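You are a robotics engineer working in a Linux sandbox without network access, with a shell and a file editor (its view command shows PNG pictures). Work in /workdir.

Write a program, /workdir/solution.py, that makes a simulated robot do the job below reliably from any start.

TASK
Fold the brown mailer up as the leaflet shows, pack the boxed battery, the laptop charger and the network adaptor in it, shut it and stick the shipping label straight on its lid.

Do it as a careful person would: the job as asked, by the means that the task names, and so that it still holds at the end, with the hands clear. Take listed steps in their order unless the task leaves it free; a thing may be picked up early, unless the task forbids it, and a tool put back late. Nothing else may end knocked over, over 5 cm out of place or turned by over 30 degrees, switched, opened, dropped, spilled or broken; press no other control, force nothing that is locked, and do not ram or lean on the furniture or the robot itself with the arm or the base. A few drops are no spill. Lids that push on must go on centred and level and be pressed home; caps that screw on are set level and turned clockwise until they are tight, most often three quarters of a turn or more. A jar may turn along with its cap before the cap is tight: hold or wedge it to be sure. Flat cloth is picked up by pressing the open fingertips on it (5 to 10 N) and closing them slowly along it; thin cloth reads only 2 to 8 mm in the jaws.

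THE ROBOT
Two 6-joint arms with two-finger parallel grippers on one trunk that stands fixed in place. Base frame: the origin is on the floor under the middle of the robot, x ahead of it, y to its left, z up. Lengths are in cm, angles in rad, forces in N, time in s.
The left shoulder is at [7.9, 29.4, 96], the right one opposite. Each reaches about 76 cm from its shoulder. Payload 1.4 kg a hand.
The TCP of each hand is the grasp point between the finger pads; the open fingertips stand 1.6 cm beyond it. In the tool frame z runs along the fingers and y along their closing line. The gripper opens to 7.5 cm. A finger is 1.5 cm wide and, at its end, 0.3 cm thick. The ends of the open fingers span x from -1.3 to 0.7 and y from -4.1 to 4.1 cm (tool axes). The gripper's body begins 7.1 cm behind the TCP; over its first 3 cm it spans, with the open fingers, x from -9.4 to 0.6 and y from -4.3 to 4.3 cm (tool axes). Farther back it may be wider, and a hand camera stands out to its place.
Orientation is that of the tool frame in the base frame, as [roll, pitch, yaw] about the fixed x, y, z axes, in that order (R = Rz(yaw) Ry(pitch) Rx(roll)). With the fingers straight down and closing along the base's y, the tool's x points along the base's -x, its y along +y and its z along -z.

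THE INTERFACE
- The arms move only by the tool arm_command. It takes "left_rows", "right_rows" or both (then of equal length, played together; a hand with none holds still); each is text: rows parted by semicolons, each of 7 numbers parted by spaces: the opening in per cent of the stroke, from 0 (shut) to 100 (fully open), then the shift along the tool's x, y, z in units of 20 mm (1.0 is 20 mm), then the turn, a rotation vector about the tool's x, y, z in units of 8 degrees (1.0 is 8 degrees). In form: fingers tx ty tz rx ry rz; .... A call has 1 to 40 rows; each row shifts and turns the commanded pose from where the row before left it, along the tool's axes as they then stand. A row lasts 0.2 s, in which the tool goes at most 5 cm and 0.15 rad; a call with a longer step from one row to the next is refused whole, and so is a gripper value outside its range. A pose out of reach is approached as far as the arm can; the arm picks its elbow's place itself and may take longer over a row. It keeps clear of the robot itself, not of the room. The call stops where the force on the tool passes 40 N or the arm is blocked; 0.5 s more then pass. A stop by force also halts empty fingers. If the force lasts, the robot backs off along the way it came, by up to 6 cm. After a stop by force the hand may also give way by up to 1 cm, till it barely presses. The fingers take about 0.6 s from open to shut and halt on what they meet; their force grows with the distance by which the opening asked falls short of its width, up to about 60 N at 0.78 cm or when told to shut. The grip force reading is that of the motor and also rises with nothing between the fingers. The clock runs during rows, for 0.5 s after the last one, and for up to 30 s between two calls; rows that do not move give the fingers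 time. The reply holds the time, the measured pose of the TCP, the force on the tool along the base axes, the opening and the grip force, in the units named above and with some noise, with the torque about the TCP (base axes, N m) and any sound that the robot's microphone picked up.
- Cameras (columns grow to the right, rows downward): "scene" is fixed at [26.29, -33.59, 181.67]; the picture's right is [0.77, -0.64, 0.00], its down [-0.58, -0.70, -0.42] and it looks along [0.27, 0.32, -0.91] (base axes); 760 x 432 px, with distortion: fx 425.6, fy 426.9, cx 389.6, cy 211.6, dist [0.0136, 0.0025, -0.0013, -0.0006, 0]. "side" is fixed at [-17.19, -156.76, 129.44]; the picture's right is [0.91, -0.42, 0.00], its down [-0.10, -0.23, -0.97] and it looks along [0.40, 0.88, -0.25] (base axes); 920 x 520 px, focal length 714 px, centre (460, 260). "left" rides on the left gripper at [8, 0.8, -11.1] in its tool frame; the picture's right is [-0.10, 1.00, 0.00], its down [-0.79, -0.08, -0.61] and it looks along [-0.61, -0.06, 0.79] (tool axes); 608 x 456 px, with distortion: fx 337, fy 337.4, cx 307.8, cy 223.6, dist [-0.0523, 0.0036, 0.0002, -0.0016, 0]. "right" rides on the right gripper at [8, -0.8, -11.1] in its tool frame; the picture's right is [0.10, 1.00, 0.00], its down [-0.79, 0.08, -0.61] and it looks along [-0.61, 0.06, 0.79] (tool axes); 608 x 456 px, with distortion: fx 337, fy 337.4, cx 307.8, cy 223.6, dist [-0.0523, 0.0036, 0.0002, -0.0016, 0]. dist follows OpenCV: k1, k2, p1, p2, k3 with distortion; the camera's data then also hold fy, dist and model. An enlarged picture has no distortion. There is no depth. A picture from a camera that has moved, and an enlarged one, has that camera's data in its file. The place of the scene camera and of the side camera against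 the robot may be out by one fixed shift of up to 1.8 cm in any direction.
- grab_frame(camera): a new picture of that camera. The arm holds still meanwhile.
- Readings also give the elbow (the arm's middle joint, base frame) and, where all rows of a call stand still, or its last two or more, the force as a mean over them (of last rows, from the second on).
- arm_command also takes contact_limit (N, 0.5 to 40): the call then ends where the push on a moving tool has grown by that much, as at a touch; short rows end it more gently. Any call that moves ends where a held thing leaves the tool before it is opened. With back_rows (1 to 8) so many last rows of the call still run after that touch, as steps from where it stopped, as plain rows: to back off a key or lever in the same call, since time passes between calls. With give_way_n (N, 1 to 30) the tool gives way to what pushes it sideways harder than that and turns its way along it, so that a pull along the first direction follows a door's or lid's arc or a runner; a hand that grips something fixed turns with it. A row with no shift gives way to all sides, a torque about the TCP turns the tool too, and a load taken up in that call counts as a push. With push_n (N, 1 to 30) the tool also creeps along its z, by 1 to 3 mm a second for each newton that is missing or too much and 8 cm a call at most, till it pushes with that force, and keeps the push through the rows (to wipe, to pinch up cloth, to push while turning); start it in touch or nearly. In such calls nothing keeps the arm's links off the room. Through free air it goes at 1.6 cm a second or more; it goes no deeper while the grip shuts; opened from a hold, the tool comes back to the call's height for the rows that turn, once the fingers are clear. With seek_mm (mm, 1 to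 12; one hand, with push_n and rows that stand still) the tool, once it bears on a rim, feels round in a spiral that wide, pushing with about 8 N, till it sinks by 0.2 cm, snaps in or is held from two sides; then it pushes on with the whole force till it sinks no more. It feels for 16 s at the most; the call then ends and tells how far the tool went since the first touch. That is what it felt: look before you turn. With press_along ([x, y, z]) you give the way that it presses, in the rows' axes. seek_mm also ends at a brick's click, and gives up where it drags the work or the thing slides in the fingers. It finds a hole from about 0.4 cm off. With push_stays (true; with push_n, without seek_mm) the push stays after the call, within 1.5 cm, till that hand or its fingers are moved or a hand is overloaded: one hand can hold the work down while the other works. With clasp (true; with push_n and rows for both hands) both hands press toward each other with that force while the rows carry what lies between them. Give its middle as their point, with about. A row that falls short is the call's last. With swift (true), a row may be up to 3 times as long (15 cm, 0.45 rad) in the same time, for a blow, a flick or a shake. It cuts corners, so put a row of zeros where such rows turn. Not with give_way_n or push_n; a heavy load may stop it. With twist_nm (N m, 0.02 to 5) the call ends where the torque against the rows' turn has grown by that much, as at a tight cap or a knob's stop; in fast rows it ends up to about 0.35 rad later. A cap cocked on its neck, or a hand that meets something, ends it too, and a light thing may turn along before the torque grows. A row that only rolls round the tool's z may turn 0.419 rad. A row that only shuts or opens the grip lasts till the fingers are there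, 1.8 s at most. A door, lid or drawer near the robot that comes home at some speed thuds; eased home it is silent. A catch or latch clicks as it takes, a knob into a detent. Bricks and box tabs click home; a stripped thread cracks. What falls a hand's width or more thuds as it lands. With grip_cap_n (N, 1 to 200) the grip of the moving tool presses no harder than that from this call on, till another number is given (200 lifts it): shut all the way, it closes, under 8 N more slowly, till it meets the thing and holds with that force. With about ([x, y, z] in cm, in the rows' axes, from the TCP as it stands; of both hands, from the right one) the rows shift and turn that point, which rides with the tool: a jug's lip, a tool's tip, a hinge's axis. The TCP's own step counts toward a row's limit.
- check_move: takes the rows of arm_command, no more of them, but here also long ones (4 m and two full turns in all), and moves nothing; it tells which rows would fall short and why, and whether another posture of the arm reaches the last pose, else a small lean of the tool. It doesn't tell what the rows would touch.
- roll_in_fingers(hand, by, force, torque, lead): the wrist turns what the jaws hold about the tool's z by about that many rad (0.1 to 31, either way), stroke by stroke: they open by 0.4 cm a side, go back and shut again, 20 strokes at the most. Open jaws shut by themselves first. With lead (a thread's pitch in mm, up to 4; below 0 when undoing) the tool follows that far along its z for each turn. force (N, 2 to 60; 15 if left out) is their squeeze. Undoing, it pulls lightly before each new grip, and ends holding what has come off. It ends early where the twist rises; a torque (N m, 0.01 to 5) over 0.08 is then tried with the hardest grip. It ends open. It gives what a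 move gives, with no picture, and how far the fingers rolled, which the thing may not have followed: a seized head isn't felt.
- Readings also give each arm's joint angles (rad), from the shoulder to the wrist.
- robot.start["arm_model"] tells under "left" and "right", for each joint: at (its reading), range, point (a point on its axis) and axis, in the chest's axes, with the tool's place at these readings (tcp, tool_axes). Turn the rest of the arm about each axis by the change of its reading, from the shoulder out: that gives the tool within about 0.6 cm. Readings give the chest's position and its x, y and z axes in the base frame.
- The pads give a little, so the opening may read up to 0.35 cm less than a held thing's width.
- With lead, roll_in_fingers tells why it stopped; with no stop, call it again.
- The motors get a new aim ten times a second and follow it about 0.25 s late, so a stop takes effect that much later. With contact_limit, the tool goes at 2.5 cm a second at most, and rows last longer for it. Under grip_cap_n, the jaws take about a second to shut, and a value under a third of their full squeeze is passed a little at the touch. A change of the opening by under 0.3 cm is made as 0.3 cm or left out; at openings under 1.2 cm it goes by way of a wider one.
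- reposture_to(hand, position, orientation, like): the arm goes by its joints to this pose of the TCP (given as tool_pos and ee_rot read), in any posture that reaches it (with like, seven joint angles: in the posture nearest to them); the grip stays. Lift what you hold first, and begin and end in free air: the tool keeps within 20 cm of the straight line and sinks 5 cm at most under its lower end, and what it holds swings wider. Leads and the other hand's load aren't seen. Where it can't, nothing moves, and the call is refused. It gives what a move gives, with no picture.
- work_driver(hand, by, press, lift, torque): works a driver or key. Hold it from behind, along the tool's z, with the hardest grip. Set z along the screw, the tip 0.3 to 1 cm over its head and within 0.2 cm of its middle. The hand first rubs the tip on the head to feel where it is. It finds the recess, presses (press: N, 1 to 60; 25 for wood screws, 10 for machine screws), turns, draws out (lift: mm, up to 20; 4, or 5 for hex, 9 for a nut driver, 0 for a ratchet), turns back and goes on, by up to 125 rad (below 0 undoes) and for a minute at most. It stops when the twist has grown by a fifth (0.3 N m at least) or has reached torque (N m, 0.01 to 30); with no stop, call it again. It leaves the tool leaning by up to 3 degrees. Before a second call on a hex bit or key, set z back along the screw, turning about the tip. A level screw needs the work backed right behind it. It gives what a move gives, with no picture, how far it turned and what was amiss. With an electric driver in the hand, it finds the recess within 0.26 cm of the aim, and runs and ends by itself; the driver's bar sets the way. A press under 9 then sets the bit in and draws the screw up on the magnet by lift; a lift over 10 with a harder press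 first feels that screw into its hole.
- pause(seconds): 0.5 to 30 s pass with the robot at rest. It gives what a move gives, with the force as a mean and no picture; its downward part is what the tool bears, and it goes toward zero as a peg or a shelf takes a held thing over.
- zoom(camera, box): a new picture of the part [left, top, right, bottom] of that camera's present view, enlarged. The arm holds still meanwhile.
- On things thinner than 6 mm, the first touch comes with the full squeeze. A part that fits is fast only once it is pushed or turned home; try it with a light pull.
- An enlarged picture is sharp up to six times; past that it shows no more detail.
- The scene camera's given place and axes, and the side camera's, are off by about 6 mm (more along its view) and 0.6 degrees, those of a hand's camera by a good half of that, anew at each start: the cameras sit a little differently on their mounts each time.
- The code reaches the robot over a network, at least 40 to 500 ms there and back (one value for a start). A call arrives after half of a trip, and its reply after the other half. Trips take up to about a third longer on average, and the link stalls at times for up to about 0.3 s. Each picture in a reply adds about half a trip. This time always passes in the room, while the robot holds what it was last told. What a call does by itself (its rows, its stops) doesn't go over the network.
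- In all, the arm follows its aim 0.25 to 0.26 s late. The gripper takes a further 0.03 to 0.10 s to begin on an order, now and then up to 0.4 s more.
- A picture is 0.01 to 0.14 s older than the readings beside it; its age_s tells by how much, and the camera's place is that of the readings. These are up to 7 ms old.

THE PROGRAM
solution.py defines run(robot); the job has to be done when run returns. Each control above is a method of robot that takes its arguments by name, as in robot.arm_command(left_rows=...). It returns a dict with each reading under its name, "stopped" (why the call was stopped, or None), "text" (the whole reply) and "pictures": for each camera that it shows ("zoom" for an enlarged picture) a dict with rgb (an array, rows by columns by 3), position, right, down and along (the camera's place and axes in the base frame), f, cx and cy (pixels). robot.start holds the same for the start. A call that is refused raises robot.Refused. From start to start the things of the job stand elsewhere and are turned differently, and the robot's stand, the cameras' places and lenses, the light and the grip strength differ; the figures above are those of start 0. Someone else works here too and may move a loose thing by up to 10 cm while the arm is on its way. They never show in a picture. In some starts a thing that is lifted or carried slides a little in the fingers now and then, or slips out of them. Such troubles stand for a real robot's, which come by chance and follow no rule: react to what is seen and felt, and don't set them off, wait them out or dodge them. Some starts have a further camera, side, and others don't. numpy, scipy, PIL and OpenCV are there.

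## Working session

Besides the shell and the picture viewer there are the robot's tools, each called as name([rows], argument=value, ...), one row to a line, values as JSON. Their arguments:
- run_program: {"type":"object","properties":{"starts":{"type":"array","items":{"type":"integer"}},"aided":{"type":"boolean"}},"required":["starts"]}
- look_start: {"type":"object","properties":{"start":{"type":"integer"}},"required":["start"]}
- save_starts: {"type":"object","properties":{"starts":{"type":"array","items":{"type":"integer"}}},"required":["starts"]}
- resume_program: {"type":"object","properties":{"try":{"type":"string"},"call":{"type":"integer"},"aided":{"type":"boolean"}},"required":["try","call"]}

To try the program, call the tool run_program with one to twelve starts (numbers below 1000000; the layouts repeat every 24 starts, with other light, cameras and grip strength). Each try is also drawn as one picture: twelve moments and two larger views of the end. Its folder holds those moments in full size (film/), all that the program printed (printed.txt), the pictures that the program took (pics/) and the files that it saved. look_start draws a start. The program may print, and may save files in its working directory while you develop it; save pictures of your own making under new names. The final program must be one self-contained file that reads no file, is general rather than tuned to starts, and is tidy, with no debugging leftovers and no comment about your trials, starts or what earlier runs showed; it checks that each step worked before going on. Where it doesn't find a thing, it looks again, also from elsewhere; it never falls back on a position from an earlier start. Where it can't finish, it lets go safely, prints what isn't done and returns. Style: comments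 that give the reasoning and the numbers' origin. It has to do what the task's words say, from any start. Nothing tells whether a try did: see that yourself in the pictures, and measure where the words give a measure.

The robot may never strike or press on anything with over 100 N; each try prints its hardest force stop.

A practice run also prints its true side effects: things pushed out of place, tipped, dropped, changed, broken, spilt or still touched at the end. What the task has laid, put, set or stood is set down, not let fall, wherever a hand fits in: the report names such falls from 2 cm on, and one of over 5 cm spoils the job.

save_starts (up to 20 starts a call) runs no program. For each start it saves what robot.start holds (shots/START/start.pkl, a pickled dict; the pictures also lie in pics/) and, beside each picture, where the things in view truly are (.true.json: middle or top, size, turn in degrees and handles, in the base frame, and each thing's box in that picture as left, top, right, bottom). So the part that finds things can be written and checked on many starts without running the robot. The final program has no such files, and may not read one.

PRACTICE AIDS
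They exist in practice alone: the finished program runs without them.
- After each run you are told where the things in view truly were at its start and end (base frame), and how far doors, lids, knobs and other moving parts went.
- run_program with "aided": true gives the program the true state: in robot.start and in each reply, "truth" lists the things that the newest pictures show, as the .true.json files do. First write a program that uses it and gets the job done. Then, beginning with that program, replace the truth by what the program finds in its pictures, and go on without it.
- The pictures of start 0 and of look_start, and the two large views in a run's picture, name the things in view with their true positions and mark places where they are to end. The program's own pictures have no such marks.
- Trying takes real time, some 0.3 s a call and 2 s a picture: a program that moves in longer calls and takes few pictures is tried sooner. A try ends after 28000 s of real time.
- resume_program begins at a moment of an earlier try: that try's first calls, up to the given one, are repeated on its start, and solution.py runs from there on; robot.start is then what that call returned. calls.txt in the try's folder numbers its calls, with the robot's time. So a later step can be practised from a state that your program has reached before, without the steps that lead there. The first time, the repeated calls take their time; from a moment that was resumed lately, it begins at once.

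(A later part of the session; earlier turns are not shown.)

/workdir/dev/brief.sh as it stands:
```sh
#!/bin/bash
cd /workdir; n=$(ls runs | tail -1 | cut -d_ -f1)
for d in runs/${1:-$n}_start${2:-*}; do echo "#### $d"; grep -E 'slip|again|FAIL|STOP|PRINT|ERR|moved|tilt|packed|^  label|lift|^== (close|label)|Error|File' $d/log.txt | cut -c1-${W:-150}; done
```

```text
start 43: the program ran to its end; ended at 328 s after 167 calls; force stops 0; side effects: none; picture: runs/153_start43/film.png
truly, at the start (base frame, cm): brown mailer middle [49.2, 0.8, 74.1], turned 122.0 degrees; boxed battery middle [58.3, 30.8, 74.8], turned -99.0 degrees; brown mailer inside top [48.9, 0.6, 74.3], turned 122.0 degrees; laptop charger middle [48.2, 28.4, 75.1], turned 51.0 degrees; network adaptor middle [44.7, -29.5, 74.8], turned 129.0 degrees; shipping label middle [59.6, -40.6, 81.5], turned -73.0 degrees; brown mailer right inner wall middle [37.5, 19.3, 74.1], turned to 0.0 degrees (shut 90.0, open 0.0); brown mailer right wall top middle [39.6, 16.0, 74.1], turned to 0.0 degrees (shut 90.0, open 0.0); brown mailer left lid wing middle [41.3, -18.2, 74.1], turned to 0.0 degrees (shut 90.0, open 0.0); brown mailer tuck flap middle [28.1, -12.5, 74.1], turned to -0.0 degrees (shut 90.0, open 0.0); brown mailer right outer wall middle [41.7, 12.7, 74.1], turned to -0.0 degrees (shut 90.0, open 0.0); label feeder middle [63.9, -39.4, 77.7], turned -73.0 degrees; brown mailer right front ear middle [49.8, 15.6, 74.1], turned to -0.0 degrees (shut 90.0, open 0.0)
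truly, at the end (base frame, cm): brown mailer middle [48.9, -12.4, 74.2], turned 166.0 degrees; boxed battery middle [58.3, 30.8, 74.8], turned -99.0 degrees; brown mailer inside top [48.8, -12.8, 74.4], turned 166.0 degrees; laptop charger middle [47.5, 40.9, 75.1], turned 45.0 degrees; network adaptor middle [44.1, -40.6, 74.8], turned -180.0 degrees; shipping label middle [59.6, -40.6, 81.5], turned -73.0 degrees; brown mailer right lid wing middle [33.3, -25.8, 74.8], turned to -1.4 degrees (shut 90.0, open 0.0); brown mailer right back ear middle [35.1, -17.6, 74.4], turned to 0.9 degrees (shut 90.0, open 0.0); brown mailer tuck flap middle [42.8, -36.6, 75.6], turned to 1.1 degrees (shut 90.0, open 0.0); brown mailer lid middle [44.7, -28.8, 74.9], turned to 2.1 degrees (shut 90.0, open 0.0); brown mailer right wall top middle [31.5, -8.0, 74.2], turned to 0.8 degrees (shut 90.0, open 0.0); brown mailer right inner wall middle [27.7, -7.0, 74.3], turned to 0.8 degrees (shut 90.0, open 0.0); brown mailer right outer wall middle [35.3, -9.0, 74.2], turned to 0.1 degrees (shut 90.0, open 0.0); brown mailer back wall middle [46.8, -20.7, 74.4], turned to 1.8 degrees (shut 90.0, open 0.0); brown mailer right front ear middle [39.2, -1.3, 74.2], turned to 1.1 degrees (shut 90.0, open 0.0); brown mailer left lid wing middle [56.3, -31.6, 74.9], turned to 0.0 degrees (shut 90.0, open 0.0)
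truly, parts that move: brown mailer right inner wall turns from 90 (shut) to 0 (open) degrees: 0 at the start, 0 to 0.8 on the way, 0.8 at the end; brown mailer right wall top turns from 90 (shut) to 0 (open) degrees: 0 at the start, 0 to 0.8 on the way, 0.8 at the end; brown mailer left lid wing turns from 90 (shut) to 0 (open) degrees: 0 at the start, 0 to 0.1 on the way, 0 at the end; brown mailer tuck flap turns from 90 (shut) to 0 (open) degrees: -0 at the start, -0 to 1.1 on the way, 1.1 at the end; brown mailer right outer wall turns from 90 (shut) to 0 (open) degrees: -0 at the start, -0 to 0.1 on the way, 0.1 at the end; brown mailer right front ear turns from 90 (shut) to 0 (open) degrees: -0 at the start, -0.1 to 1.1 on the way, 1.1 at the end; brown mailer lid turns from 90 (shut) to 0 (open) degrees: -0 at the start, -0.8 to 2.1 on the way, 2.1 at the end; brown mailer left back ear turns from 90 (shut) to 0 (open) degrees: 0 at the start, 0 to 0 on the way, 0 at the end

start 44: the program ran to its end; ended at 1877 s after 744 calls; force stops 0; side effects: none; picture: runs/153_start44/film.png
truly, at the start (base frame, cm): brown mailer middle [36.9, -7.4, 74.1], turned -110.0 degrees; boxed battery middle [37.4, 27.7, 74.8], turned -160.0 degrees; brown mailer inside top [37.3, -7.6, 74.3], turned -110.0 degrees; laptop charger middle [54.7, 22.6, 75.1], turned 133.0 degrees; network adaptor middle [35.6, -50.8, 74.8], turned -155.0 degrees; shipping label middle [56.0, -42.2, 81.5], turned -63.0 degrees; brown mailer right outer wall middle [32.0, -20.5, 74.1], turned to -0.0 degrees (shut 90.0, open 0.0); brown mailer right wall top middle [30.7, -24.3, 74.1], turned to 0.0 degrees (shut 90.0, open 0.0); brown mailer right inner wall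 middle [29.3, -27.9, 74.1], turned to 0.0 degrees (shut 90.0, open 0.0); brown mailer left front ear middle [33.3, 6.9, 74.1], turned to -0.0 degrees (shut 90.0, open 0.0); brown mailer right back ear middle [40.6, -21.7, 74.1], turned to 0.0 degrees (shut 90.0, open 0.0); brown mailer front wall middle [28.9, -4.4, 74.1], turned to -0.0 degrees (shut 90.0, open 0.0); brown mailer right front ear middle [24.8, -15.9, 74.1], turned to -0.0 degrees (shut 90.0, open 0.0); brown mailer left outer wall middle [41.8, 5.7, 74.1], turned to -0.0 degrees (shut 90.0, open 0.0); brown mailer right lid wing middle [48.5, -24.4, 74.1], turned to 0.0 degrees (shut 90.0, open 0.0); brown mailer back wall middle [45.0, -10.4, 74.1], turned to -0.0 degrees (shut 90.0, open 0.0)
truly, at the end (base frame, cm): brown mailer middle [35.9, 0.4, 74.1], turned -88.0 degrees; boxed battery middle [35.9, 0.4, 75.1], turned 92.0 degrees; brown mailer inside top [36.3, 0.4, 74.3], turned -88.0 degrees; laptop charger middle [35.7, 3.1, 77.1], turned 92.0 degrees; network adaptor middle [35.2, -4.7, 76.8], turned -178.0 degrees; shipping label middle [36.1, -0.9, 81.4], turned -87.0 degrees; brown mailer left wall top middle [35.5, 10.4, 81.5], turned to 80.4 degrees (shut 90.0, open 0.0); brown mailer right wall top middle [36.2, -9.7, 81.5], turned to 89.7 degrees (shut 90.0, open 0.0); brown mailer left front ear middle [32.8, 10.3, 77.7], turned to 89.4 degrees (shut 90.0, open 0.0); brown mailer left outer wall middle [35.5, 10.7, 77.8], turned to 89.7 degrees (shut 90.0, open 0.0); brown mailer right front ear middle [33.4, -9.7, 77.7], turned to 89.4 degrees (shut 90.0, open 0.0); brown mailer left inner wall middle [35.6, 10.0, 78.0], turned to 99.0 degrees (shut 90.0, open 0.0); brown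 mailer right outer wall middle [36.2, -10.0, 77.8], turned to 89.6 degrees (shut 90.0, open 0.0); brown mailer left lid wing middle [35.8, 9.6, 78.6], turned to 89.2 degrees (shut 90.0, open 0.0); brown mailer right inner wall middle [36.2, -9.3, 77.9], turned to 89.7 degrees (shut 90.0, open 0.0); brown mailer right lid wing middle [36.5, -8.9, 78.6], turned to 89.2 degrees (shut 90.0, open 0.0)
truly, parts that move: brown mailer right outer wall turns from 90 (shut) to 0 (open) degrees: -0 at the start, -0 to 90.3 on the way, 89.6 at the end; brown mailer right wall top turns from 90 (shut) to 0 (open) degrees: 0 at the start, 0 to 92.6 on the way, 89.7 at the end; brown mailer right inner wall turns from 90 (shut) to 0 (open) degrees: 0 at the start, 0 to 111.4 on the way, 89.7 at the end; brown mailer left front ear turns from 90 (shut) to 0 (open) degrees: -0 at the start, -7.4 to 154.8 on the way, 89.4 at the end; brown mailer right back ear turns from 90 (shut) to 0 (open) degrees: 0 at the start, -29.9 to 149.8 on the way, 89.4 at the end; brown mailer front wall turns from 90 (shut) to 0 (open) degrees: -0 at the start, -0.1 to 140.1 on the way, 89.3 at the end; brown mailer right front ear turns from 90 (shut) to 0 (open) degrees: -0 at the start, -7.4 to 147.6 on the way, 89.4 at the end; brown mailer left outer wall turns from 90 (shut) to 0 (open) degrees: -0 at the start, -0 to 90.3 on the way, 89.7 at the end

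start 45: the program ran to its end; ended at 1748 s after 739 calls; force stops 0; side effects: none; picture: runs/153_start45/film.png
truly, at the start (base frame, cm): brown mailer middle [43.4, -4.5, 74.1], turned -93.0 degrees; boxed battery middle [51.1, 34.3, 74.8], turned -162.0 degrees; brown mailer inside top [43.8, -4.5, 74.3], turned -93.0 degrees; laptop charger middle [67.2, 39.2, 75.1], turned 41.0 degrees; network adaptor middle [51.5, -43.3, 74.8], turned -47.0 degrees; shipping label middle [69.8, -31.0, 81.5], turned -102.0 degrees; brown mailer right front ear middle [34.3, -16.2, 74.1], turned to -0.0 degrees (shut 90.0, open 0.0); brown mailer right outer wall middle [42.6, -18.5, 74.1], turned to -0.0 degrees (shut 90.0, open 0.0); brown mailer right wall top middle [42.4, -22.5, 74.1], turned to 0.0 degrees (shut 90.0, open 0.0); brown mailer front wall middle [34.9, -4.0, 74.1], turned to -0.0 degrees (shut 90.0, open 0.0); brown mailer right inner wall middle [42.1, -26.4, 74.1], turned to 0.0 degrees (shut 90.0, open 0.0); brown mailer right back ear middle [51.1, -17.1, 74.1], turned to 0.0 degrees (shut 90.0, open 0.0); brown mailer back wall middle [52.0, -5.0, 74.1], turned to -0.0 degrees (shut 90.0, open 0.0); brown mailer left front ear middle [35.7, 8.1, 74.1], turned to -0.0 degrees (shut 90.0, open 0.0); brown mailer right lid wing middle [59.5, -17.3, 74.1], turned to 0.0 degrees (shut 90.0, open 0.0); brown mailer left outer wall middle [44.2, 9.5, 74.1], turned to -0.0 degrees (shut 90.0, open 0.0)
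truly, at the end (base frame, cm): brown mailer middle [41.6, 0.8, 74.1], turned -89.0 degrees; boxed battery middle [41.8, 1.0, 75.1], turned 90.0 degrees; brown mailer inside top [42.0, 0.8, 74.3], turned -89.0 degrees; laptop charger middle [41.7, 3.1, 77.1], turned -89.0 degrees; network adaptor middle [42.3, -4.7, 76.8], turned 1.0 degrees; shipping label middle [41.5, -0.6, 81.4], turned -88.0 degrees; brown mailer left wall top middle [41.5, 10.8, 81.5], turned to 90.2 degrees (shut 90.0, open 0.0); brown mailer right wall top middle [41.7, -9.3, 81.5], turned to 89.7 degrees (shut 90.0, open 0.0); brown mailer left front ear middle [38.7, 10.7, 77.7], turned to 89.4 degrees (shut 90.0, open 0.0); brown mailer right front ear middle [38.9, -9.3, 77.7], turned to 89.4 degrees (shut 90.0, open 0.0); brown mailer left outer wall middle [41.5, 11.1, 77.8], turned to 89.6 degrees (shut 90.0, open 0.0); brown mailer left inner wall middle [41.5, 10.4, 77.9], turned to 89.2 degrees (shut 90.0, open 0.0); brown mailer left lid wing middle [41.8, 10.0, 78.6], turned to 89.2 degrees (shut 90.0, open 0.0); brown mailer right outer wall middle [41.7, -9.6, 77.8], turned to 89.6 degrees (shut 90.0, open 0.0); brown mailer right inner wall middle [41.7, -8.9, 77.9], turned to 89.7 degrees (shut 90.0, open 0.0); brown mailer right lid wing middle [42.0, -8.5, 78.6], turned to 89.2 degrees (shut 90.0, open 0.0)
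truly, parts that move: brown mailer right front ear turns from 90 (shut) to 0 (open) degrees: -0 at the start, -6.8 to 145 on the way, 89.4 at the end; brown mailer right outer wall turns from 90 (shut) to 0 (open) degrees: -0 at the start, -0.1 to 90.3 on the way, 89.6 at the end; brown mailer right wall top turns from 90 (shut) to 0 (open) degrees: 0 at the start, -0.4 to 90 on the way, 89.7 at the end; brown mailer front wall turns from 90 (shut) to 0 (open) degrees: -0 at the start, -2.5 to 139.8 on the way, 89.3 at the end; brown mailer right inner wall turns from 90 (shut) to 0 (open) degrees: 0 at the start, 0 to 111.5 on the way, 89.7 at the end; brown mailer right back ear turns from 90 (shut) to 0 (open) degrees: 0 at the start, -29 to 124.4 on the way, 89.4 at the end; brown mailer back wall turns from 90 (shut) to 0 (open) degrees: -0 at the start, -0 to 148.8 on the way, 91 at the end; brown mailer left front ear turns from 90 (shut) to 0 (open) degrees: -0 at the start, -6.8 to 156.2 on the way, 89.4 at the end

start 46: the program ran to its end; ended at 1750 s after 740 calls; force stops 0; side effects: none; picture: runs/153_start46/film.png
truly, at the start (base frame, cm): brown mailer middle [36.0, -4.2, 74.1], turned -111.0 degrees; boxed battery middle [33.9, 33.5, 74.8], turned -35.0 degrees; brown mailer inside top [36.4, -4.4, 74.3], turned -111.0 degrees; laptop charger middle [27.2, 18.0, 75.1], turned -158.0 degrees; network adaptor middle [30.6, -44.8, 74.8], turned -108.0 degrees; shipping label middle [47.5, -42.2, 81.5], turned -56.0 degrees; brown mailer left front ear middle [32.6, 10.1, 74.1], turned to -0.0 degrees (shut 90.0, open 0.0); brown mailer left outer wall middle [41.1, 8.9, 74.1], turned to -0.0 degrees (shut 90.0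, open 0.0); brown mailer left wall top middle [42.5, 12.6, 74.1], turned to 0.0 degrees (shut 90.0, open 0.0); brown mailer front wall middle [28.1, -1.2, 74.1], turned to -0.0 degrees (shut 90.0, open 0.0); brown mailer left inner wall middle [43.9, 16.2, 74.1], turned to 0.0 degrees (shut 90.0, open 0.0); brown mailer right outer wall middle [31.0, -17.3, 74.1], turned to -0.0 degrees (shut 90.0, open 0.0); brown mailer right wall top middle [29.6, -21.0, 74.1], turned to 0.0 degrees (shut 90.0, open 0.0); brown mailer right front ear middle [23.8, -12.6, 74.1], turned to -0.0 degrees (shut 90.0, open 0.0); brown mailer left back ear middle [48.2, 4.1, 74.1], turned to 0.0 degrees (shut 90.0, open 0.0); brown mailer right inner wall middle [28.2, -24.6, 74.1], turned to 0.0 degrees (shut 90.0, open 0.0)
truly, at the end (base frame, cm): brown mailer middle [38.9, -9.0, 74.1], turned -91.0 degrees; boxed battery middle [38.9, -8.7, 75.1], turned 88.0 degrees; brown mailer inside top [39.3, -9.0, 74.3], turned -91.0 degrees; laptop charger middle [39.3, -5.3, 77.1], turned 88.0 degrees; network adaptor middle [39.2, -14.3, 76.8], turned -1.0 degrees; shipping label middle [47.5, -42.2, 81.5], turned -56.0 degrees; brown mailer right wall top middle [38.8, -19.0, 81.5], turned to 90.3 degrees (shut 90.0, open 0.0); brown mailer right lid wing middle [45.3, -20.9, 85.8], turned to -0.4 degrees (shut 90.0, open 0.0); brown mailer right front ear middle [36.1, -18.9, 77.6], turned to 89.4 degrees (shut 90.0, open 0.0); brown mailer right outer wall middle [38.8, -19.3, 77.8], turned to 89.6 degrees (shut 90.0, open 0.0); brown mailer right inner wall middle [38.8, -18.6, 77.9], turned to 89.1 degrees (shut 90.0, open 0.0); brown mailer right back ear middle [41.5, -19.0,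 77.7], turned to 89.4 degrees (shut 90.0, open 0.0); label feeder middle [51.2, -39.7, 77.7], turned -56.0 degrees; brown mailer front wall middle [34.1, -8.9, 77.8], turned to 91.0 degrees (shut 90.0, open 0.0); brown mailer tuck flap middle [48.3, -9.1, 93.4], turned to -1.1 degrees (shut 90.0, open 0.0); brown mailer lid middle [45.5, -9.1, 85.9], turned to -19.3 degrees (shut 90.0, open 0.0)
truly, parts that move: brown mailer left front ear turns from 90 (shut) to 0 (open) degrees: -0 at the start, -8.3 to 149.8 on the way, 89.4 at the end; brown mailer left outer wall turns from 90 (shut) to 0 (open) degrees: -0 at the start, -0.1 to 90.3 on the way, 89.6 at the end; brown mailer left wall top turns from 90 (shut) to 0 (open) degrees: 0 at the start, -0.4 to 90.6 on the way, 90.3 at the end; brown mailer front wall turns from 90 (shut) to 0 (open) degrees: -0 at the start, -0 to 140.5 on the way, 91 at the end; brown mailer left inner wall turns from 90 (shut) to 0 (open) degrees: 0 at the start, 0 to 110.9 on the way, 89.2 at the end; brown mailer right outer wall turns from 90 (shut) to 0 (open) degrees: -0 at the start, -0 to 90.3 on the way, 89.6 at the end; brown mailer right wall top turns from 90 (shut) to 0 (open) degrees: 0 at the start, 0 to 93 on the way, 90.3 at the end; brown mailer right front ear turns from 90 (shut) to 0 (open) degrees: -0 at the start, -8.3 to 148.4 on the way, 89.4 at the end

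start 47: the program ran to its end; ended at 2198 s after 866 calls; force stops 1, the hardest at 45 N; side effects: none; picture: runs/153_start47/film.png
truly, at the start (base frame, cm): brown mailer middle [36.4, -7.2, 74.1], turned -80.0 degrees; boxed battery middle [55.2, 22.4, 74.8], turned -170.0 degrees; brown mailer inside top [36.8, -7.1, 74.3], turned -80.0 degrees; laptop charger middle [33.2, 30.5, 75.1], turned 22.0 degrees; network adaptor middle [30.6, -36.5, 74.8], turned -91.0 degrees; shipping label middle [37.4, -45.7, 81.5], turned -94.0 degrees; brown mailer left outer wall middle [33.9, 6.6, 74.1], turned to -0.0 degrees (shut 90.0, open 0.0); brown mailer left wall top middle [33.2, 10.5, 74.1], turned to 0.0 degrees (shut 90.0, open 0.0); brown mailer left inner wall middle [32.5, 14.4, 74.1], turned to 0.0 degrees (shut 90.0, open 0.0); brown mailer left front ear middle [26.0, 3.3, 74.1], turned to -0.0 degrees (shut 90.0, open 0.0); brown mailer left back ear middle [42.5, 6.3, 74.1], turned to 0.0 degrees (shut 90.0, open 0.0); brown mailer right front ear middle [30.3, -20.6, 74.1], turned to -0.0 degrees (shut 90.0, open 0.0); brown mailer right outer wall middle [38.9, -20.9, 74.1], turned to -0.0 degrees (shut 90.0, open 0.0); brown mailer right wall top middle [39.6, -24.9, 74.1], turned to 0.0 degrees (shut 90.0, open 0.0); brown mailer right inner wall middle [40.3, -28.7, 74.1], turned to 0.0 degrees (shut 90.0, open 0.0); brown mailer front wall middle [28.0, -8.7, 74.1], turned to -0.0 degrees (shut 90.0, open 0.0)
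truly, at the end (base frame, cm): brown mailer middle [35.9, -0.2, 74.1], turned -91.0 degrees; boxed battery middle [36.0, -0.2, 75.1], turned 88.0 degrees; brown mailer inside top [36.3, -0.2, 74.3], turned -91.0 degrees; laptop charger middle [36.0, 2.5, 77.1], turned 88.0 degrees; network adaptor middle [36.5, -5.2, 76.8], turned -1.0 degrees; shipping label middle [36.1, -1.3, 81.4], turned -90.0 degrees; label feeder middle [41.8, -46.0, 77.7], turned -94.0 degrees; brown mailer left wall top middle [36.0, 9.8, 81.5], turned to 79.9 degrees (shut 90.0, open 0.0); brown mailer right wall top middle [35.8, -10.2, 81.5], turned to 82.4 degrees (shut 90.0, open 0.0); brown mailer left front ear middle [33.2, 9.8, 77.7], turned to 89.4 degrees (shut 90.0, open 0.0); brown mailer right front ear middle [33.0, -10.2, 77.7], turned to 89.4 degrees (shut 90.0, open 0.0); brown mailer left outer wall middle [36.0, 10.1, 77.8], turned to 89.7 degrees (shut 90.0, open 0.0); brown mailer right outer wall middle [35.8, -10.6, 77.8], turned to 89.7 degrees (shut 90.0, open 0.0); brown mailer left inner wall middle [36.0, 9.4, 78.0], turned to 99.5 degrees (shut 90.0, open 0.0); brown mailer right inner wall middle [35.8, -9.9, 78.0], turned to 97.0 degrees (shut 90.0, open 0.0); brown mailer left lid wing middle [36.3, 9.0, 78.6], turned to 89.2 degrees (shut 90.0, open 0.0)
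truly, parts that move: brown mailer left outer wall turns from 90 (shut) to 0 (open) degrees: -0 at the start, -0 to 90.4 on the way, 89.7 at the end; brown mailer left wall top turns from 90 (shut) to 0 (open) degrees: 0 at the start, -0.4 to 84.2 on the way, 79.9 at the end; brown mailer left inner wall turns from 90 (shut) to 0 (open) degrees: 0 at the start, 0 to 111.3 on the way, 99.5 at the end; brown mailer left front ear turns from 90 (shut) to 0 (open) degrees: -0 at the start, -9.2 to 153.8 on the way, 89.4 at the end; brown mailer left back ear turns from 90 (shut) to 0 (open) degrees: 0 at the start, -29.4 to 126.2 on the way, 89.4 at the end; brown mailer right front ear turns from 90 (shut) to 0 (open) degrees: -0 at the start, -9.2 to 153.8 on the way, 89.4 at the end; brown mailer right outer wall turns from 90 (shut) to 0 (open) degrees: -0 at the start, -0 to 90 on the way, 89.7 at the end; brown mailer right wall top turns from 90 (shut) to 0 (open) degrees: 0 at the start, 0 to 94 on the way, 82.4 at the end

start 32: the program ran to its end; ended at 1009 s after 511 calls; force stops 0; side effects: none; picture: runs/153_start32/film.png
truly, at the start (base frame, cm): brown mailer middle [31.4, 4.0, 74.1], turned -106.0 degrees; boxed battery middle [50.7, 36.2, 74.8], turned 78.0 degrees; brown mailer inside top [31.8, 3.9, 74.3], turned -106.0 degrees; laptop charger middle [37.3, 41.3, 75.1], turned -82.0 degrees; network adaptor middle [28.9, -42.4, 74.8], turned -94.0 degrees; shipping label middle [52.6, -27.8, 81.5], turned -69.0 degrees; brown mailer right outer wall middle [27.6, -9.5, 74.1], turned to -0.0 degrees (shut 90.0, open 0.0); brown mailer right wall top middle [26.5, -13.3, 74.1], turned to 0.0 degrees (shut 90.0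, open 0.0); brown mailer right back ear middle [36.1, -10.0, 74.1], turned to 0.0 degrees (shut 90.0, open 0.0); brown mailer right inner wall middle [25.4, -17.1, 74.1], turned to 0.0 degrees (shut 90.0, open 0.0); brown mailer left front ear middle [26.6, 18.0, 74.1], turned to -0.0 degrees (shut 90.0, open 0.0); brown mailer left outer wall middle [35.2, 17.5, 74.1], turned to -0.0 degrees (shut 90.0, open 0.0); brown mailer right lid wing middle [44.3, -12.0, 74.1], turned to 0.0 degrees (shut 90.0, open 0.0); brown mailer right front ear middle [20.0, -5.4, 74.1], turned to -0.0 degrees (shut 90.0, open 0.0); brown mailer left wall top middle [36.3, 21.3, 74.1], turned to 0.0 degrees (shut 90.0, open 0.0); brown mailer left inner wall middle [37.3, 25.0, 74.1], turned to 0.0 degrees (shut 90.0, open 0.0)
truly, at the end (base frame, cm): brown mailer middle [38.7, 0.7, 74.1], turned -84.0 degrees; boxed battery middle [39.8, 56.3, 74.8], turned -180.0 degrees; brown mailer inside top [39.1, 0.7, 74.3], turned -84.0 degrees; laptop charger middle [30.8, 46.0, 75.1], turned -1.0 degrees; network adaptor middle [28.9, -42.4, 74.8], turned -94.0 degrees; shipping label middle [52.6, -27.8, 81.5], turned -69.0 degrees; brown mailer left inner wall middle [36.6, 22.5, 74.2], turned to 0.2 degrees (shut 90.0, open 0.0); brown mailer left wall top middle [37.0, 18.6, 74.2], turned to -0.2 degrees (shut 90.0, open 0.0); brown mailer right inner wall middle [40.9, -21.1, 74.2], turned to -0.1 degrees (shut 90.0, open 0.0); brown mailer left lid wing middle [45.8, 13.3, 85.6], turned to 0.2 degrees (shut 90.0, open 0.0); brown mailer right front ear middle [32.0, -12.2, 75.9], turned to -0.0 degrees (shut 90.0, open 0.0); brown mailer left front ear middle [29.7, 12.0, 75.9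], turned to -0.0 degrees (shut 90.0, open 0.0); brown mailer right wall top middle [40.5, -17.2, 74.2], turned to 0.0 degrees (shut 90.0, open 0.0); brown mailer left outer wall middle [37.4, 14.6, 74.2], turned to 0.0 degrees (shut 90.0, open 0.0); brown mailer left back ear middle [43.8, 13.4, 77.4], turned to -10.6 degrees (shut 90.0, open 0.0); brown mailer right outer wall middle [40.1, -13.2, 74.2], turned to 0.0 degrees (shut 90.0, open 0.0)
truly, parts that move: brown mailer right outer wall turns from 90 (shut) to 0 (open) degrees: -0 at the start, -0 to 6.1 on the way, 0 at the end; brown mailer right wall top turns from 90 (shut) to 0 (open) degrees: 0 at the start, 0 to 0.1 on the way, 0 at the end; brown mailer right back ear turns from 90 (shut) to 0 (open) degrees: 0 at the start, -27.9 to 0.6 on the way, -10.6 at the end; brown mailer right inner wall turns from 90 (shut) to 0 (open) degrees: 0 at the start, -0.1 to 0 on the way, -0.1 at the end; brown mailer left front ear turns from 90 (shut) to 0 (open) degrees: -0 at the start, -0 to 0.2 on the way, -0 at the end; brown mailer left outer wall turns from 90 (shut) to 0 (open) degrees: -0 at the start, -0.1 to 3.5 on the way, 0 at the end; brown mailer right lid wing turns from 90 (shut) to 0 (open) degrees: 0 at the start, 0 to 0.1 on the way, 0.1 at the end; brown mailer right front ear turns from 90 (shut) to 0 (open) degrees: -0 at the start, -0 to -0 on the way, -0 at the end

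start 33: the program ran to its end; ended at 1984 s after 831 calls; force stops 0; side effects: none; picture: runs/153_start33/film.png
truly, at the start (base frame, cm): brown mailer middle [45.6, 6.7, 74.1], turned -110.0 degrees; boxed battery middle [54.6, 42.4, 74.8], turned 57.0 degrees; brown mailer inside top [46.0, 6.5, 74.3], turned -110.0 degrees; laptop charger middle [35.1, 46.7, 75.1], turned -83.0 degrees; network adaptor middle [49.6, -25.4, 74.8], turned 17.0 degrees; shipping label middle [53.8, -37.1, 81.5], turned -91.0 degrees; brown mailer left front ear middle [41.9, 21.0, 74.1], turned to -0.0 degrees (shut 90.0, open 0.0); brown mailer front wall middle [37.6, 9.6, 74.1], turned to -0.0 degrees (shut 90.0, open 0.0); brown mailer left outer wall middle [50.5, 19.8, 74.1], turned to -0.0 degrees (shut 90.0, open 0.0); brown mailer right front ear middle [33.6, -1.9, 74.1], turned to -0.0 degrees (shut 90.0, open 0.0); brown mailer left wall top middle [51.8, 23.6, 74.1], turned to 0.0 degrees (shut 90.0, open 0.0); brown mailer right wall top middle [39.5, -10.2, 74.1], turned to 0.0 degrees (shut 90.0, open 0.0); brown mailer left inner wall middle [53.2, 27.2, 74.1], turned to 0.0 degrees (shut 90.0, open 0.0); brown mailer right inner wall middle [38.1, -13.9, 74.1], turned to 0.0 degrees (shut 90.0, open 0.0); brown mailer right outer wall middle [40.8, -6.5, 74.1], turned to -0.0 degrees (shut 90.0, open 0.0); brown mailer left back ear middle [57.7, 15.2, 74.1], turned to 0.0 degrees (shut 90.0, open 0.0)
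truly, at the end (base frame, cm): brown mailer middle [37.6, 0.2, 74.1], turned -88.0 degrees; boxed battery middle [37.6, 0.2, 75.1], turned -89.0 degrees; brown mailer inside top [38.0, 0.2, 74.3], turned -88.0 degrees; laptop charger middle [37.5, 2.8, 77.1], turned 91.0 degrees; network adaptor middle [38.2, -4.6, 76.8], turned 1.0 degrees; shipping label middle [37.9, -1.0, 81.4], turned -87.0 degrees; brown mailer left wall top middle [37.3, 10.2, 81.5], turned to 79.9 degrees (shut 90.0, open 0.0); brown mailer right wall top middle [37.9, -9.8, 81.5], turned to 81.5 degrees (shut 90.0, open 0.0); brown mailer left front ear middle [34.6, 10.1, 77.7], turned to 89.4 degrees (shut 90.0, open 0.0); brown mailer right front ear middle [35.2, -9.9, 77.7], turned to 89.4 degrees (shut 90.0, open 0.0); brown mailer left outer wall middle [37.3, 10.5, 77.8], turned to 89.7 degrees (shut 90.0, open 0.0); brown mailer right outer wall middle [38.0, -10.2, 77.8], turned to 89.7 degrees (shut 90.0, open 0.0); brown mailer left inner wall middle [37.3, 9.8, 78.0], turned to 99.5 degrees (shut 90.0, open 0.0); brown mailer left lid wing middle [37.6, 9.4, 78.6], turned to 89.2 degrees (shut 90.0, open 0.0); brown mailer right inner wall middle [37.9, -9.5, 78.0], turned to 97.9 degrees (shut 90.0, open 0.0); brown mailer right lid wing middle [38.2, -9.0, 78.6], turned to 89.2 degrees (shut 90.0, open 0.0)
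truly, parts that move: brown mailer left front ear turns from 90 (shut) to 0 (open) degrees: -0 at the start, -7.9 to 147.3 on the way, 89.4 at the end; brown mailer front wall turns from 90 (shut) to 0 (open) degrees: -0 at the start, -0 to 140.3 on the way, 89.3 at the end; brown mailer left outer wall turns from 90 (shut) to 0 (open) degrees: -0 at the start, -0.1 to 90.3 on the way, 89.7 at the end; brown mailer right front ear turns from 90 (shut) to 0 (open) degrees: -0 at the start, -7.9 to 152.5 on the way, 89.4 at the end; brown mailer left wall top turns from 90 (shut) to 0 (open) degrees: 0 at the start, -0.3 to 87.8 on the way, 79.9 at the end; brown mailer right wall top turns from 90 (shut) to 0 (open) degrees: 0 at the start, 0 to 95.1 on the way, 81.5 at the end; brown mailer left inner wall turns from 90 (shut) to 0 (open) degrees: 0 at the start, 0 to 104.3 on the way, 99.5 at the end; brown mailer right inner wall turns from 90 (shut) to 0 (open) degrees: 0 at the start, 0 to 102.8 on the way, 97.9 at the end

start 26: the program ran to its end; ended at 1981 s after 771 calls; force stops 0; side effects: none; picture: runs/153_start26/film.png
truly, at the start (base frame, cm): brown mailer middle [40.6, 6.5, 74.1], turned -86.0 degrees; boxed battery middle [58.7, 35.0, 74.8], turned -123.0 degrees; brown mailer inside top [41.0, 6.5, 74.3], turned -86.0 degrees; laptop charger middle [39.9, 42.4, 75.1], turned -35.0 degrees; network adaptor middle [54.7, -20.4, 74.8], turned 161.0 degrees; shipping label middle [64.8, -32.1, 81.5], turned -76.0 degrees; brown mailer left front ear middle [31.5, 18.1, 74.1], turned to -0.0 degrees (shut 90.0, open 0.0); brown mailer left outer wall middle [39.7, 20.4, 74.1], turned to -0.0 degrees (shut 90.0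, open 0.0); brown mailer left wall top middle [39.5, 24.4, 74.1], turned to 0.0 degrees (shut 90.0, open 0.0); brown mailer left inner wall middle [39.2, 28.3, 74.1], turned to 0.0 degrees (shut 90.0, open 0.0); brown mailer left back ear middle [48.2, 19.1, 74.1], turned to 0.0 degrees (shut 90.0, open 0.0); brown mailer front wall middle [32.1, 5.9, 74.1], turned to -0.0 degrees (shut 90.0, open 0.0); brown mailer back wall middle [49.2, 7.0, 74.1], turned to -0.0 degrees (shut 90.0, open 0.0); brown mailer left lid wing middle [56.6, 19.4, 74.1], turned to 0.0 degrees (shut 90.0, open 0.0); brown mailer right front ear middle [33.0, -6.2, 74.1], turned to -0.0 degrees (shut 90.0, open 0.0); brown mailer lid middle [57.5, 7.6, 74.1], turned to -0.0 degrees (shut 90.0, open 0.0)
truly, at the end (base frame, cm): brown mailer middle [36.9, 0.3, 74.1], turned -89.0 degrees; boxed battery middle [36.9, 0.4, 75.1], turned 90.0 degrees; brown mailer inside top [37.3, 0.3, 74.3], turned -89.0 degrees; laptop charger middle [36.9, 2.8, 77.1], turned -89.0 degrees; network adaptor middle [37.4, -4.6, 76.8], turned -179.0 degrees; shipping label middle [36.6, -0.8, 81.4], turned -88.0 degrees; brown mailer left wall top middle [36.7, 10.3, 81.5], turned to 80.2 degrees (shut 90.0, open 0.0); brown mailer right wall top middle [37.1, -9.7, 81.5], turned to 80.9 degrees (shut 90.0, open 0.0); brown mailer right front ear middle [34.3, -9.8, 77.7], turned to 89.4 degrees (shut 90.0, open 0.0); brown mailer left front ear middle [33.9, 10.2, 77.7], turned to 89.4 degrees (shut 90.0, open 0.0); brown mailer left outer wall middle [36.7, 10.6, 77.8], turned to 89.7 degrees (shut 90.0, open 0.0); brown mailer right outer wall middle [37.1, -10.1, 77.8], turned to 89.7 degrees (shut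 90.0, open 0.0); brown mailer left inner wall middle [36.7, 9.9, 78.0], turned to 99.1 degrees (shut 90.0, open 0.0); brown mailer left lid wing middle [37.0, 9.5, 78.6], turned to 89.2 degrees (shut 90.0, open 0.0); brown mailer right inner wall middle [37.1, -9.4, 78.0], turned to 98.5 degrees (shut 90.0, open 0.0); brown mailer right lid wing middle [37.4, -8.9, 78.6], turned to 89.2 degrees (shut 90.0, open 0.0)
truly, parts that move: brown mailer left front ear turns from 90 (shut) to 0 (open) degrees: -0 at the start, -6.4 to 143.8 on the way, 89.4 at the end; brown mailer left outer wall turns from 90 (shut) to 0 (open) degrees: -0 at the start, -0.1 to 90.3 on the way, 89.7 at the end; brown mailer left wall top turns from 90 (shut) to 0 (open) degrees: 0 at the start, -0.3 to 85 on the way, 80.2 at the end; brown mailer left inner wall turns from 90 (shut) to 0 (open) degrees: 0 at the start, 0 to 111.3 on the way, 99.1 at the end; brown mailer left back ear turns from 90 (shut) to 0 (open) degrees: 0 at the start, -28.4 to 124.5 on the way, 89.4 at the end; brown mailer front wall turns from 90 (shut) to 0 (open) degrees: -0 at the start, -0.2 to 139.2 on the way, 89.3 at the end; brown mailer back wall turns from 90 (shut) to 0 (open) degrees: -0 at the start, -0 to 148.7 on the way, 91 at the end; brown mailer left lid wing turns from 90 (shut) to 0 (open) degrees: 0 at the start, -0.5 to 123.6 on the way, 89.2 at the end

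start 35: the program ran to its end; ended at 842 s after 453 calls; force stops 0; side effects: none; picture: runs/153_start35/film.png
truly, at the start (base frame, cm): brown mailer middle [40.3, -12.5, 74.1], turned 32.0 degrees; boxed battery middle [54.7, 27.2, 74.8], turned 155.0 degrees; brown mailer inside top [40.1, -12.2, 74.3], turned 32.0 degrees; laptop charger middle [30.5, 31.7, 75.1], turned -147.0 degrees; network adaptor middle [26.5, -31.5, 74.8], turned 41.0 degrees; shipping label middle [43.4, -39.2, 81.5], turned -81.0 degrees; brown mailer tuck flap middle [27.1, 8.7, 74.1], turned to -0.0 degrees (shut 90.0, open 0.0); brown mailer lid middle [31.4, 1.9, 74.1], turned to -0.0 degrees (shut 90.0, open 0.0); brown mailer right lid wing middle [41.5, 8.0, 74.1], turned to 0.0 degrees (shut 90.0, open 0.0); brown mailer back wall middle [35.8, -5.2, 74.1], turned to -0.0 degrees (shut 90.0, open 0.0); brown mailer left outer wall middle [28.4, -19.9, 74.1], turned to -0.0 degrees (shut 90.0, open 0.0); brown mailer left back ear middle [25.6, -11.8, 74.1], turned to 0.0 degrees (shut 90.0, open 0.0); brown mailer right back ear middle [46.2, 1.0, 74.1], turned to 0.0 degrees (shut 90.0, open 0.0); brown mailer left wall top middle [25.0, -22.0, 74.1], turned to -0.0 degrees (shut 90.0, open 0.0); brown mailer left lid wing middle [21.3, -4.5, 74.1], turned to 0.0 degrees (shut 90.0, open 0.0); brown mailer left inner wall middle [21.7, -24.0, 74.1], turned to -0.0 degrees (shut 90.0, open 0.0)
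truly, at the end (base frame, cm): brown mailer middle [40.3, -12.5, 74.1], turned 32.0 degrees; boxed battery middle [54.7, 27.2, 74.8], turned 155.0 degrees; brown mailer inside top [40.1, -12.2, 74.3], turned 32.0 degrees; laptop charger middle [30.5, 31.7, 75.1], turned -147.0 degrees; network adaptor middle [26.5, -31.5, 74.8], turned 41.0 degrees; shipping label middle [43.4, -39.2, 81.5], turned -81.0 degrees; brown mailer left front ear middle [34.4, -26.0, 74.1], turned to -0.0 degrees (shut 90.0, open 0.0); brown mailer left inner wall middle [21.7, -24.0, 74.1], turned to -0.0 degrees (shut 90.0, open 0.0); brown mailer left wall top middle [25.0, -22.0, 74.1], turned to -0.0 degrees (shut 90.0, open 0.0); brown mailer left outer wall middle [28.4, -19.9, 74.1], turned to -0.0 degrees (shut 90.0, open 0.0); label feeder middle [47.8, -38.4, 77.7], turned -81.0 degrees; brown mailer front wall middle [44.8, -19.7, 74.1], turned to -0.0 degrees (shut 90.0, open 0.0); brown mailer left back ear middle [25.6, -11.8, 74.1], turned to 0.0 degrees (shut 90.0, open 0.0); brown mailer tuck flap middle [27.1, 8.7, 74.1], turned to -0.0 degrees (shut 90.0, open 0.0); brown mailer right lid wing middle [41.5, 8.0, 74.1], turned to 0.0 degrees (shut 90.0, open 0.0); brown mailer back wall middle [35.8, -5.2, 74.1], turned to -0.0 degrees (shut 90.0, open 0.0)
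truly, parts that move: brown mailer tuck flap turns from 90 (shut) to 0 (open) degrees: -0 at the start, -0 to -0 on the way, -0 at the end; brown mailer lid turns from 90 (shut) to 0 (open) degrees: -0 at the start, -0 to -0 on the way, -0 at the end; brown mailer right lid wing turns from 90 (shut) to 0 (open) degrees: 0 at the start, 0 to 0 on the way, 0 at the end; brown mailer back wall turns from 90 (shut) to 0 (open) degrees: -0 at the start, -0 to -0 on the way, -0 at the end; brown mailer left outer wall turns from 90 (shut) to 0 (open) degrees: -0 at the start, -0 to -0 on the way, -0 at the end; brown mailer left back ear turns from 90 (shut) to 0 (open) degrees: 0 at the start, 0 to 0 on the way, 0 at the end; brown mailer right back ear turns from 90 (shut) to 0 (open) degrees: 0 at the start, 0 to 0 on the way, 0 at the end; brown mailer left wall top turns from 90 (shut) to 0 (open) degrees: -0 at the start, -0 to -0 on the way, -0 at the end
```

```bash
cd /workdir; W=130 dev/brief.sh 153 | grep -v "see .* moved [-0-9. ]*$" | cut -c1-130; grep -h CLIP runs/153_*/log.txt | awk '{print $2,$3,$4}' | sort | uniq -c
```

```text
#### runs/153_start26
   again pack the charger stopped in row 1 (left hand): the held thing left the tool; the commanded pose is now the measured one
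  packed b [-0.1 -0.1  1.1] y-1 t0 c [-2.5  0.1  3.1] y0 t0 a [4.9 0.3 2.8] y-90 t0
== close n730 t1858 p138 cpu75 36.9 0.4 -89 
     lift 8 6 -6.1
  label [ 1.1 -0.3  7.4] 1.0 3 [7.2 7.6]
== label n771 t1980 p145 cpu78 36.9 0.4 -89 
#### runs/153_start32
   slip
   slip
   slip
   slip
   again raise the front wall the front edge slips off the finger
   again set the front wall the right hand did not get where it was sent
   again the front is not between the fingers
   again the front is not between the fingers
   again the front is not between the fingers
   again set the front wall the right hand did not get where it was sent
   again a row fell short
   again a row fell short
   again a row fell short
   again set the front wall the right hand did not get where it was sent
   again a row fell short
   again a row fell short
   again a row fell short
   again set the front wall a row fell short
FAIL walls Trouble('could not set the front wall')
#### runs/153_start33
   slip
   again pack the adaptor stopped in row 3 (right hand): the held thing left the tool; the commanded pose is now the measured one
  packed b [ 0.1 -0.   1.1] y-1 t0 c [-2.6 -0.   3.1] y-1 t0 a [4.9 0.4 2.8] y-90 t0
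== close n790 t1866 p161 cpu81 37.0 0.6 -87 
     lift 8 6 -4.2
  label [1.2 0.3 7.4] 1.0 3 [7.2 7.6]
== label n831 t1984 p168 cpu84 37.1 0.5 -88 
#### runs/153_start35
   again the left hand finds no free way
   again the right hand did not get where it was sent
   again a row fell short
   again a row fell short
   again the right hand did not get where it was sent
   again the right hand did not get where it was sent
   again the right hand did not get where it was sent
   again the right hand did not get where it was sent
   again the right hand did not get where it was sent
   again a row fell short
   again a row fell short
   again the right hand did not get where it was sent
   again a row fell short
   again the right hand did not get where it was sent
   again a row fell short
   again a row fell short
FAIL walls Trouble('could not make room for the hands')
#### runs/153_start39
  packed b [-0.3  0.2  1.1] y0 t0 c [-3.   0.6  3.1] y1 t0 a [4.9 1.2 2.8] y-90 t0
  see 718 ERR -0.6 0.4 -0.3 fl80 rw73
== close n791 t1735 p153 cpu90 36.8 -7.5 -93 
     lift 8 6 -0.5
     lift 14 6 -0.0
     lift -6 6 -3.0
   again the label is not in the hand
     lift 8 6 -1.8
   again the label is not in the hand
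     lift 8 6 -1.7
   again the label is not in the hand
     lift 8 6 -1.9
   again the label is not in the hand
  label [23.  10.5  7.5] -4.0 0 [7.4 7.6]
FAIL label Trouble('could not take the label')
#### runs/153_start41
   again a finger has come down on the charger
   again stopped in row 4 (left hand): the held thing left the tool; the commanded pose is now the measured one
  see 416 moved -1.1 -1.0 0.0 b77 ro42
  see 523 ERR -0.7 0.3 -0.2 b91 ro90
  see 584 ERR -0.5 0.5 -0.5 
  see 610 ERR -0.5 0.5 0.4 
  see 636 ERR -0.5 0.5 0.5 
  packed b [-0.4  0.2  1.1] y1 t0 c [-2.6  0.8  3.1] y0 t0 a [4.9 0.7 2.8] y-90 t0
  see 644 ERR -0.6 0.5 -0.1 
  see 657 ERR -0.5 0.4 0.1 f88
  see 697 ERR -0.6 0.4 -0.6 fl91/81 rw95/76
  see 710 ERR -0.6 0.4 -0.3 b93 l-4 rw95/76
  see 742 ERR -0.7 0.3 -0.4 f88 fl91/67 rw95/76
== close n769 t1943 p148 cpu84 36.4 -6.6 -95 
     lift 8 6 -1.1
     lift 14 6 -3.4
  see 796 ERR -0.5 0.5 -0.4 
  see 809 ERR -0.5 0.5 -0.3 
  label [1.4 0.  7.4] 1.0 2 [7.2 7.6]
== label n811 t2065 p155 cpu86 36.5 -6.6 -96 
#### runs/153_start42
  see 475 ERR 0.6 0.3 -1.7 
  see 488 ERR 0.5 0.5 -0.7 f89
  see 513 ERR -0.3 0.6 -0.8 b90 ro91
   again pack the adaptor the left hand finds no free way
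   STOP 624 stopped in row 4 (left hand): the force on the tool changed by as much as was asked; the commanded pose now li
  packed b [-0.1  0.2  1.1] y0 t0 c [-2.5  0.1  3.1] y0 t0 a [ 5.9 -1.3  2.8] y-90 t0
== close n801 t1742 p157 cpu85 37.4 0.3 -88 
     lift 8 6 -0.0
     lift 14 6 -3.4
  see 828 ERR -0.1 0.6 -0.9 
  see 841 ERR -0.1 0.6 -0.9 
  label [ 1.2 -0.4  7.4] 0.0 3 [7.2 7.6]
== label n843 t1846 p164 cpu87 37.3 0.3 -89 
#### runs/153_start43
   again the adaptor is not where it was
FAIL walls Trouble('the adaptor is nowhere to be seen')
#### runs/153_start44
  see 378 moved 1.3 -0.3 -0.7 b77 lo44
  packed b [-0.   0.1  1.1] y0 t0 c [-2.7  0.   3.1] y0 t0 a [ 5.1 -0.8  2.8] y-90 t0
== close n702 t1749 p133 cpu73 36.7 -0.0 -88 
     lift 8 6 -1.3
  label [1.3 0.2 7.4] 1.0 3 [7.2 7.6]
== label n744 t1876 p140 cpu76 36.7 -0.0 -89 
#### runs/153_start45
   again lock the left wall the end wall is not between the fingers
  packed b [-0.3  0.2  1.1] y-1 t0 c [-2.3  0.2  3.1] y0 t0 a [5.4 0.6 2.8] y-90 t0
== close n695 t1635 p125 cpu71 41.9 0.2 -89 
     lift 8 6 -5.2
  label [ 1.4 -0.1  7.4] 1.0 3 [7.2 7.6]
== label n739 t1748 p132 cpu74 41.9 0.3 -89 
#### runs/153_start46
  see 342 moved -1.7 -0.6 0.9 b80 ro42
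  packed b [-0.3 -0.   1.1] y0 t0 c [-3.7  0.3  3.1] y-1 t0 a [5.4 0.4 2.8] y-89 t0
   again bend the tuck flap the left hand can't reach its work
   again bend the tuck flap the left hand can't reach its work
   again bend the tuck flap the left hand can't reach its work
   again bend the tuck flap the left hand can't reach its work
FAIL close Trouble('could not bend the tuck flap')
#### runs/153_start47
   STOP 473 stopped in row 8 (left hand): the force on the tool passed its limit at 45 N (the readings are from after the 
   again lock the left wall stopped in row 8 (left hand): the force on the tool passed its limit at 45 N (the readings are from af
  see 570 ERR -0.7 0.4 -0.7 b91 ro90
  packed b [0.  0.1 1.1] y-1 t0 c [-2.7  0.1  3.1] y-2 t0 a [5.  0.6 2.8] y89 t0
  see 761 ERR -0.6 0.3 -0.4 b93 l-4
  see 793 ERR -0.7 0.2 -0.4 f88 fl93/70
  see 819 ERR -0.7 0.2 -0.3 l89 fl90 lw90 rw90
== close n820 t2071 p157 cpu87 36.6 0.5 -91 
     lift 8 6 -0.2
     lift 14 6 -0.5
     lift -6 6 -3.9
  label [1.1 0.2 7.4] 1.0 3 [7.2 7.6]
== label n866 t2198 p164 cpu90 36.6 0.3 -91 
      3 draw_off r j4
      1 go r j4
```

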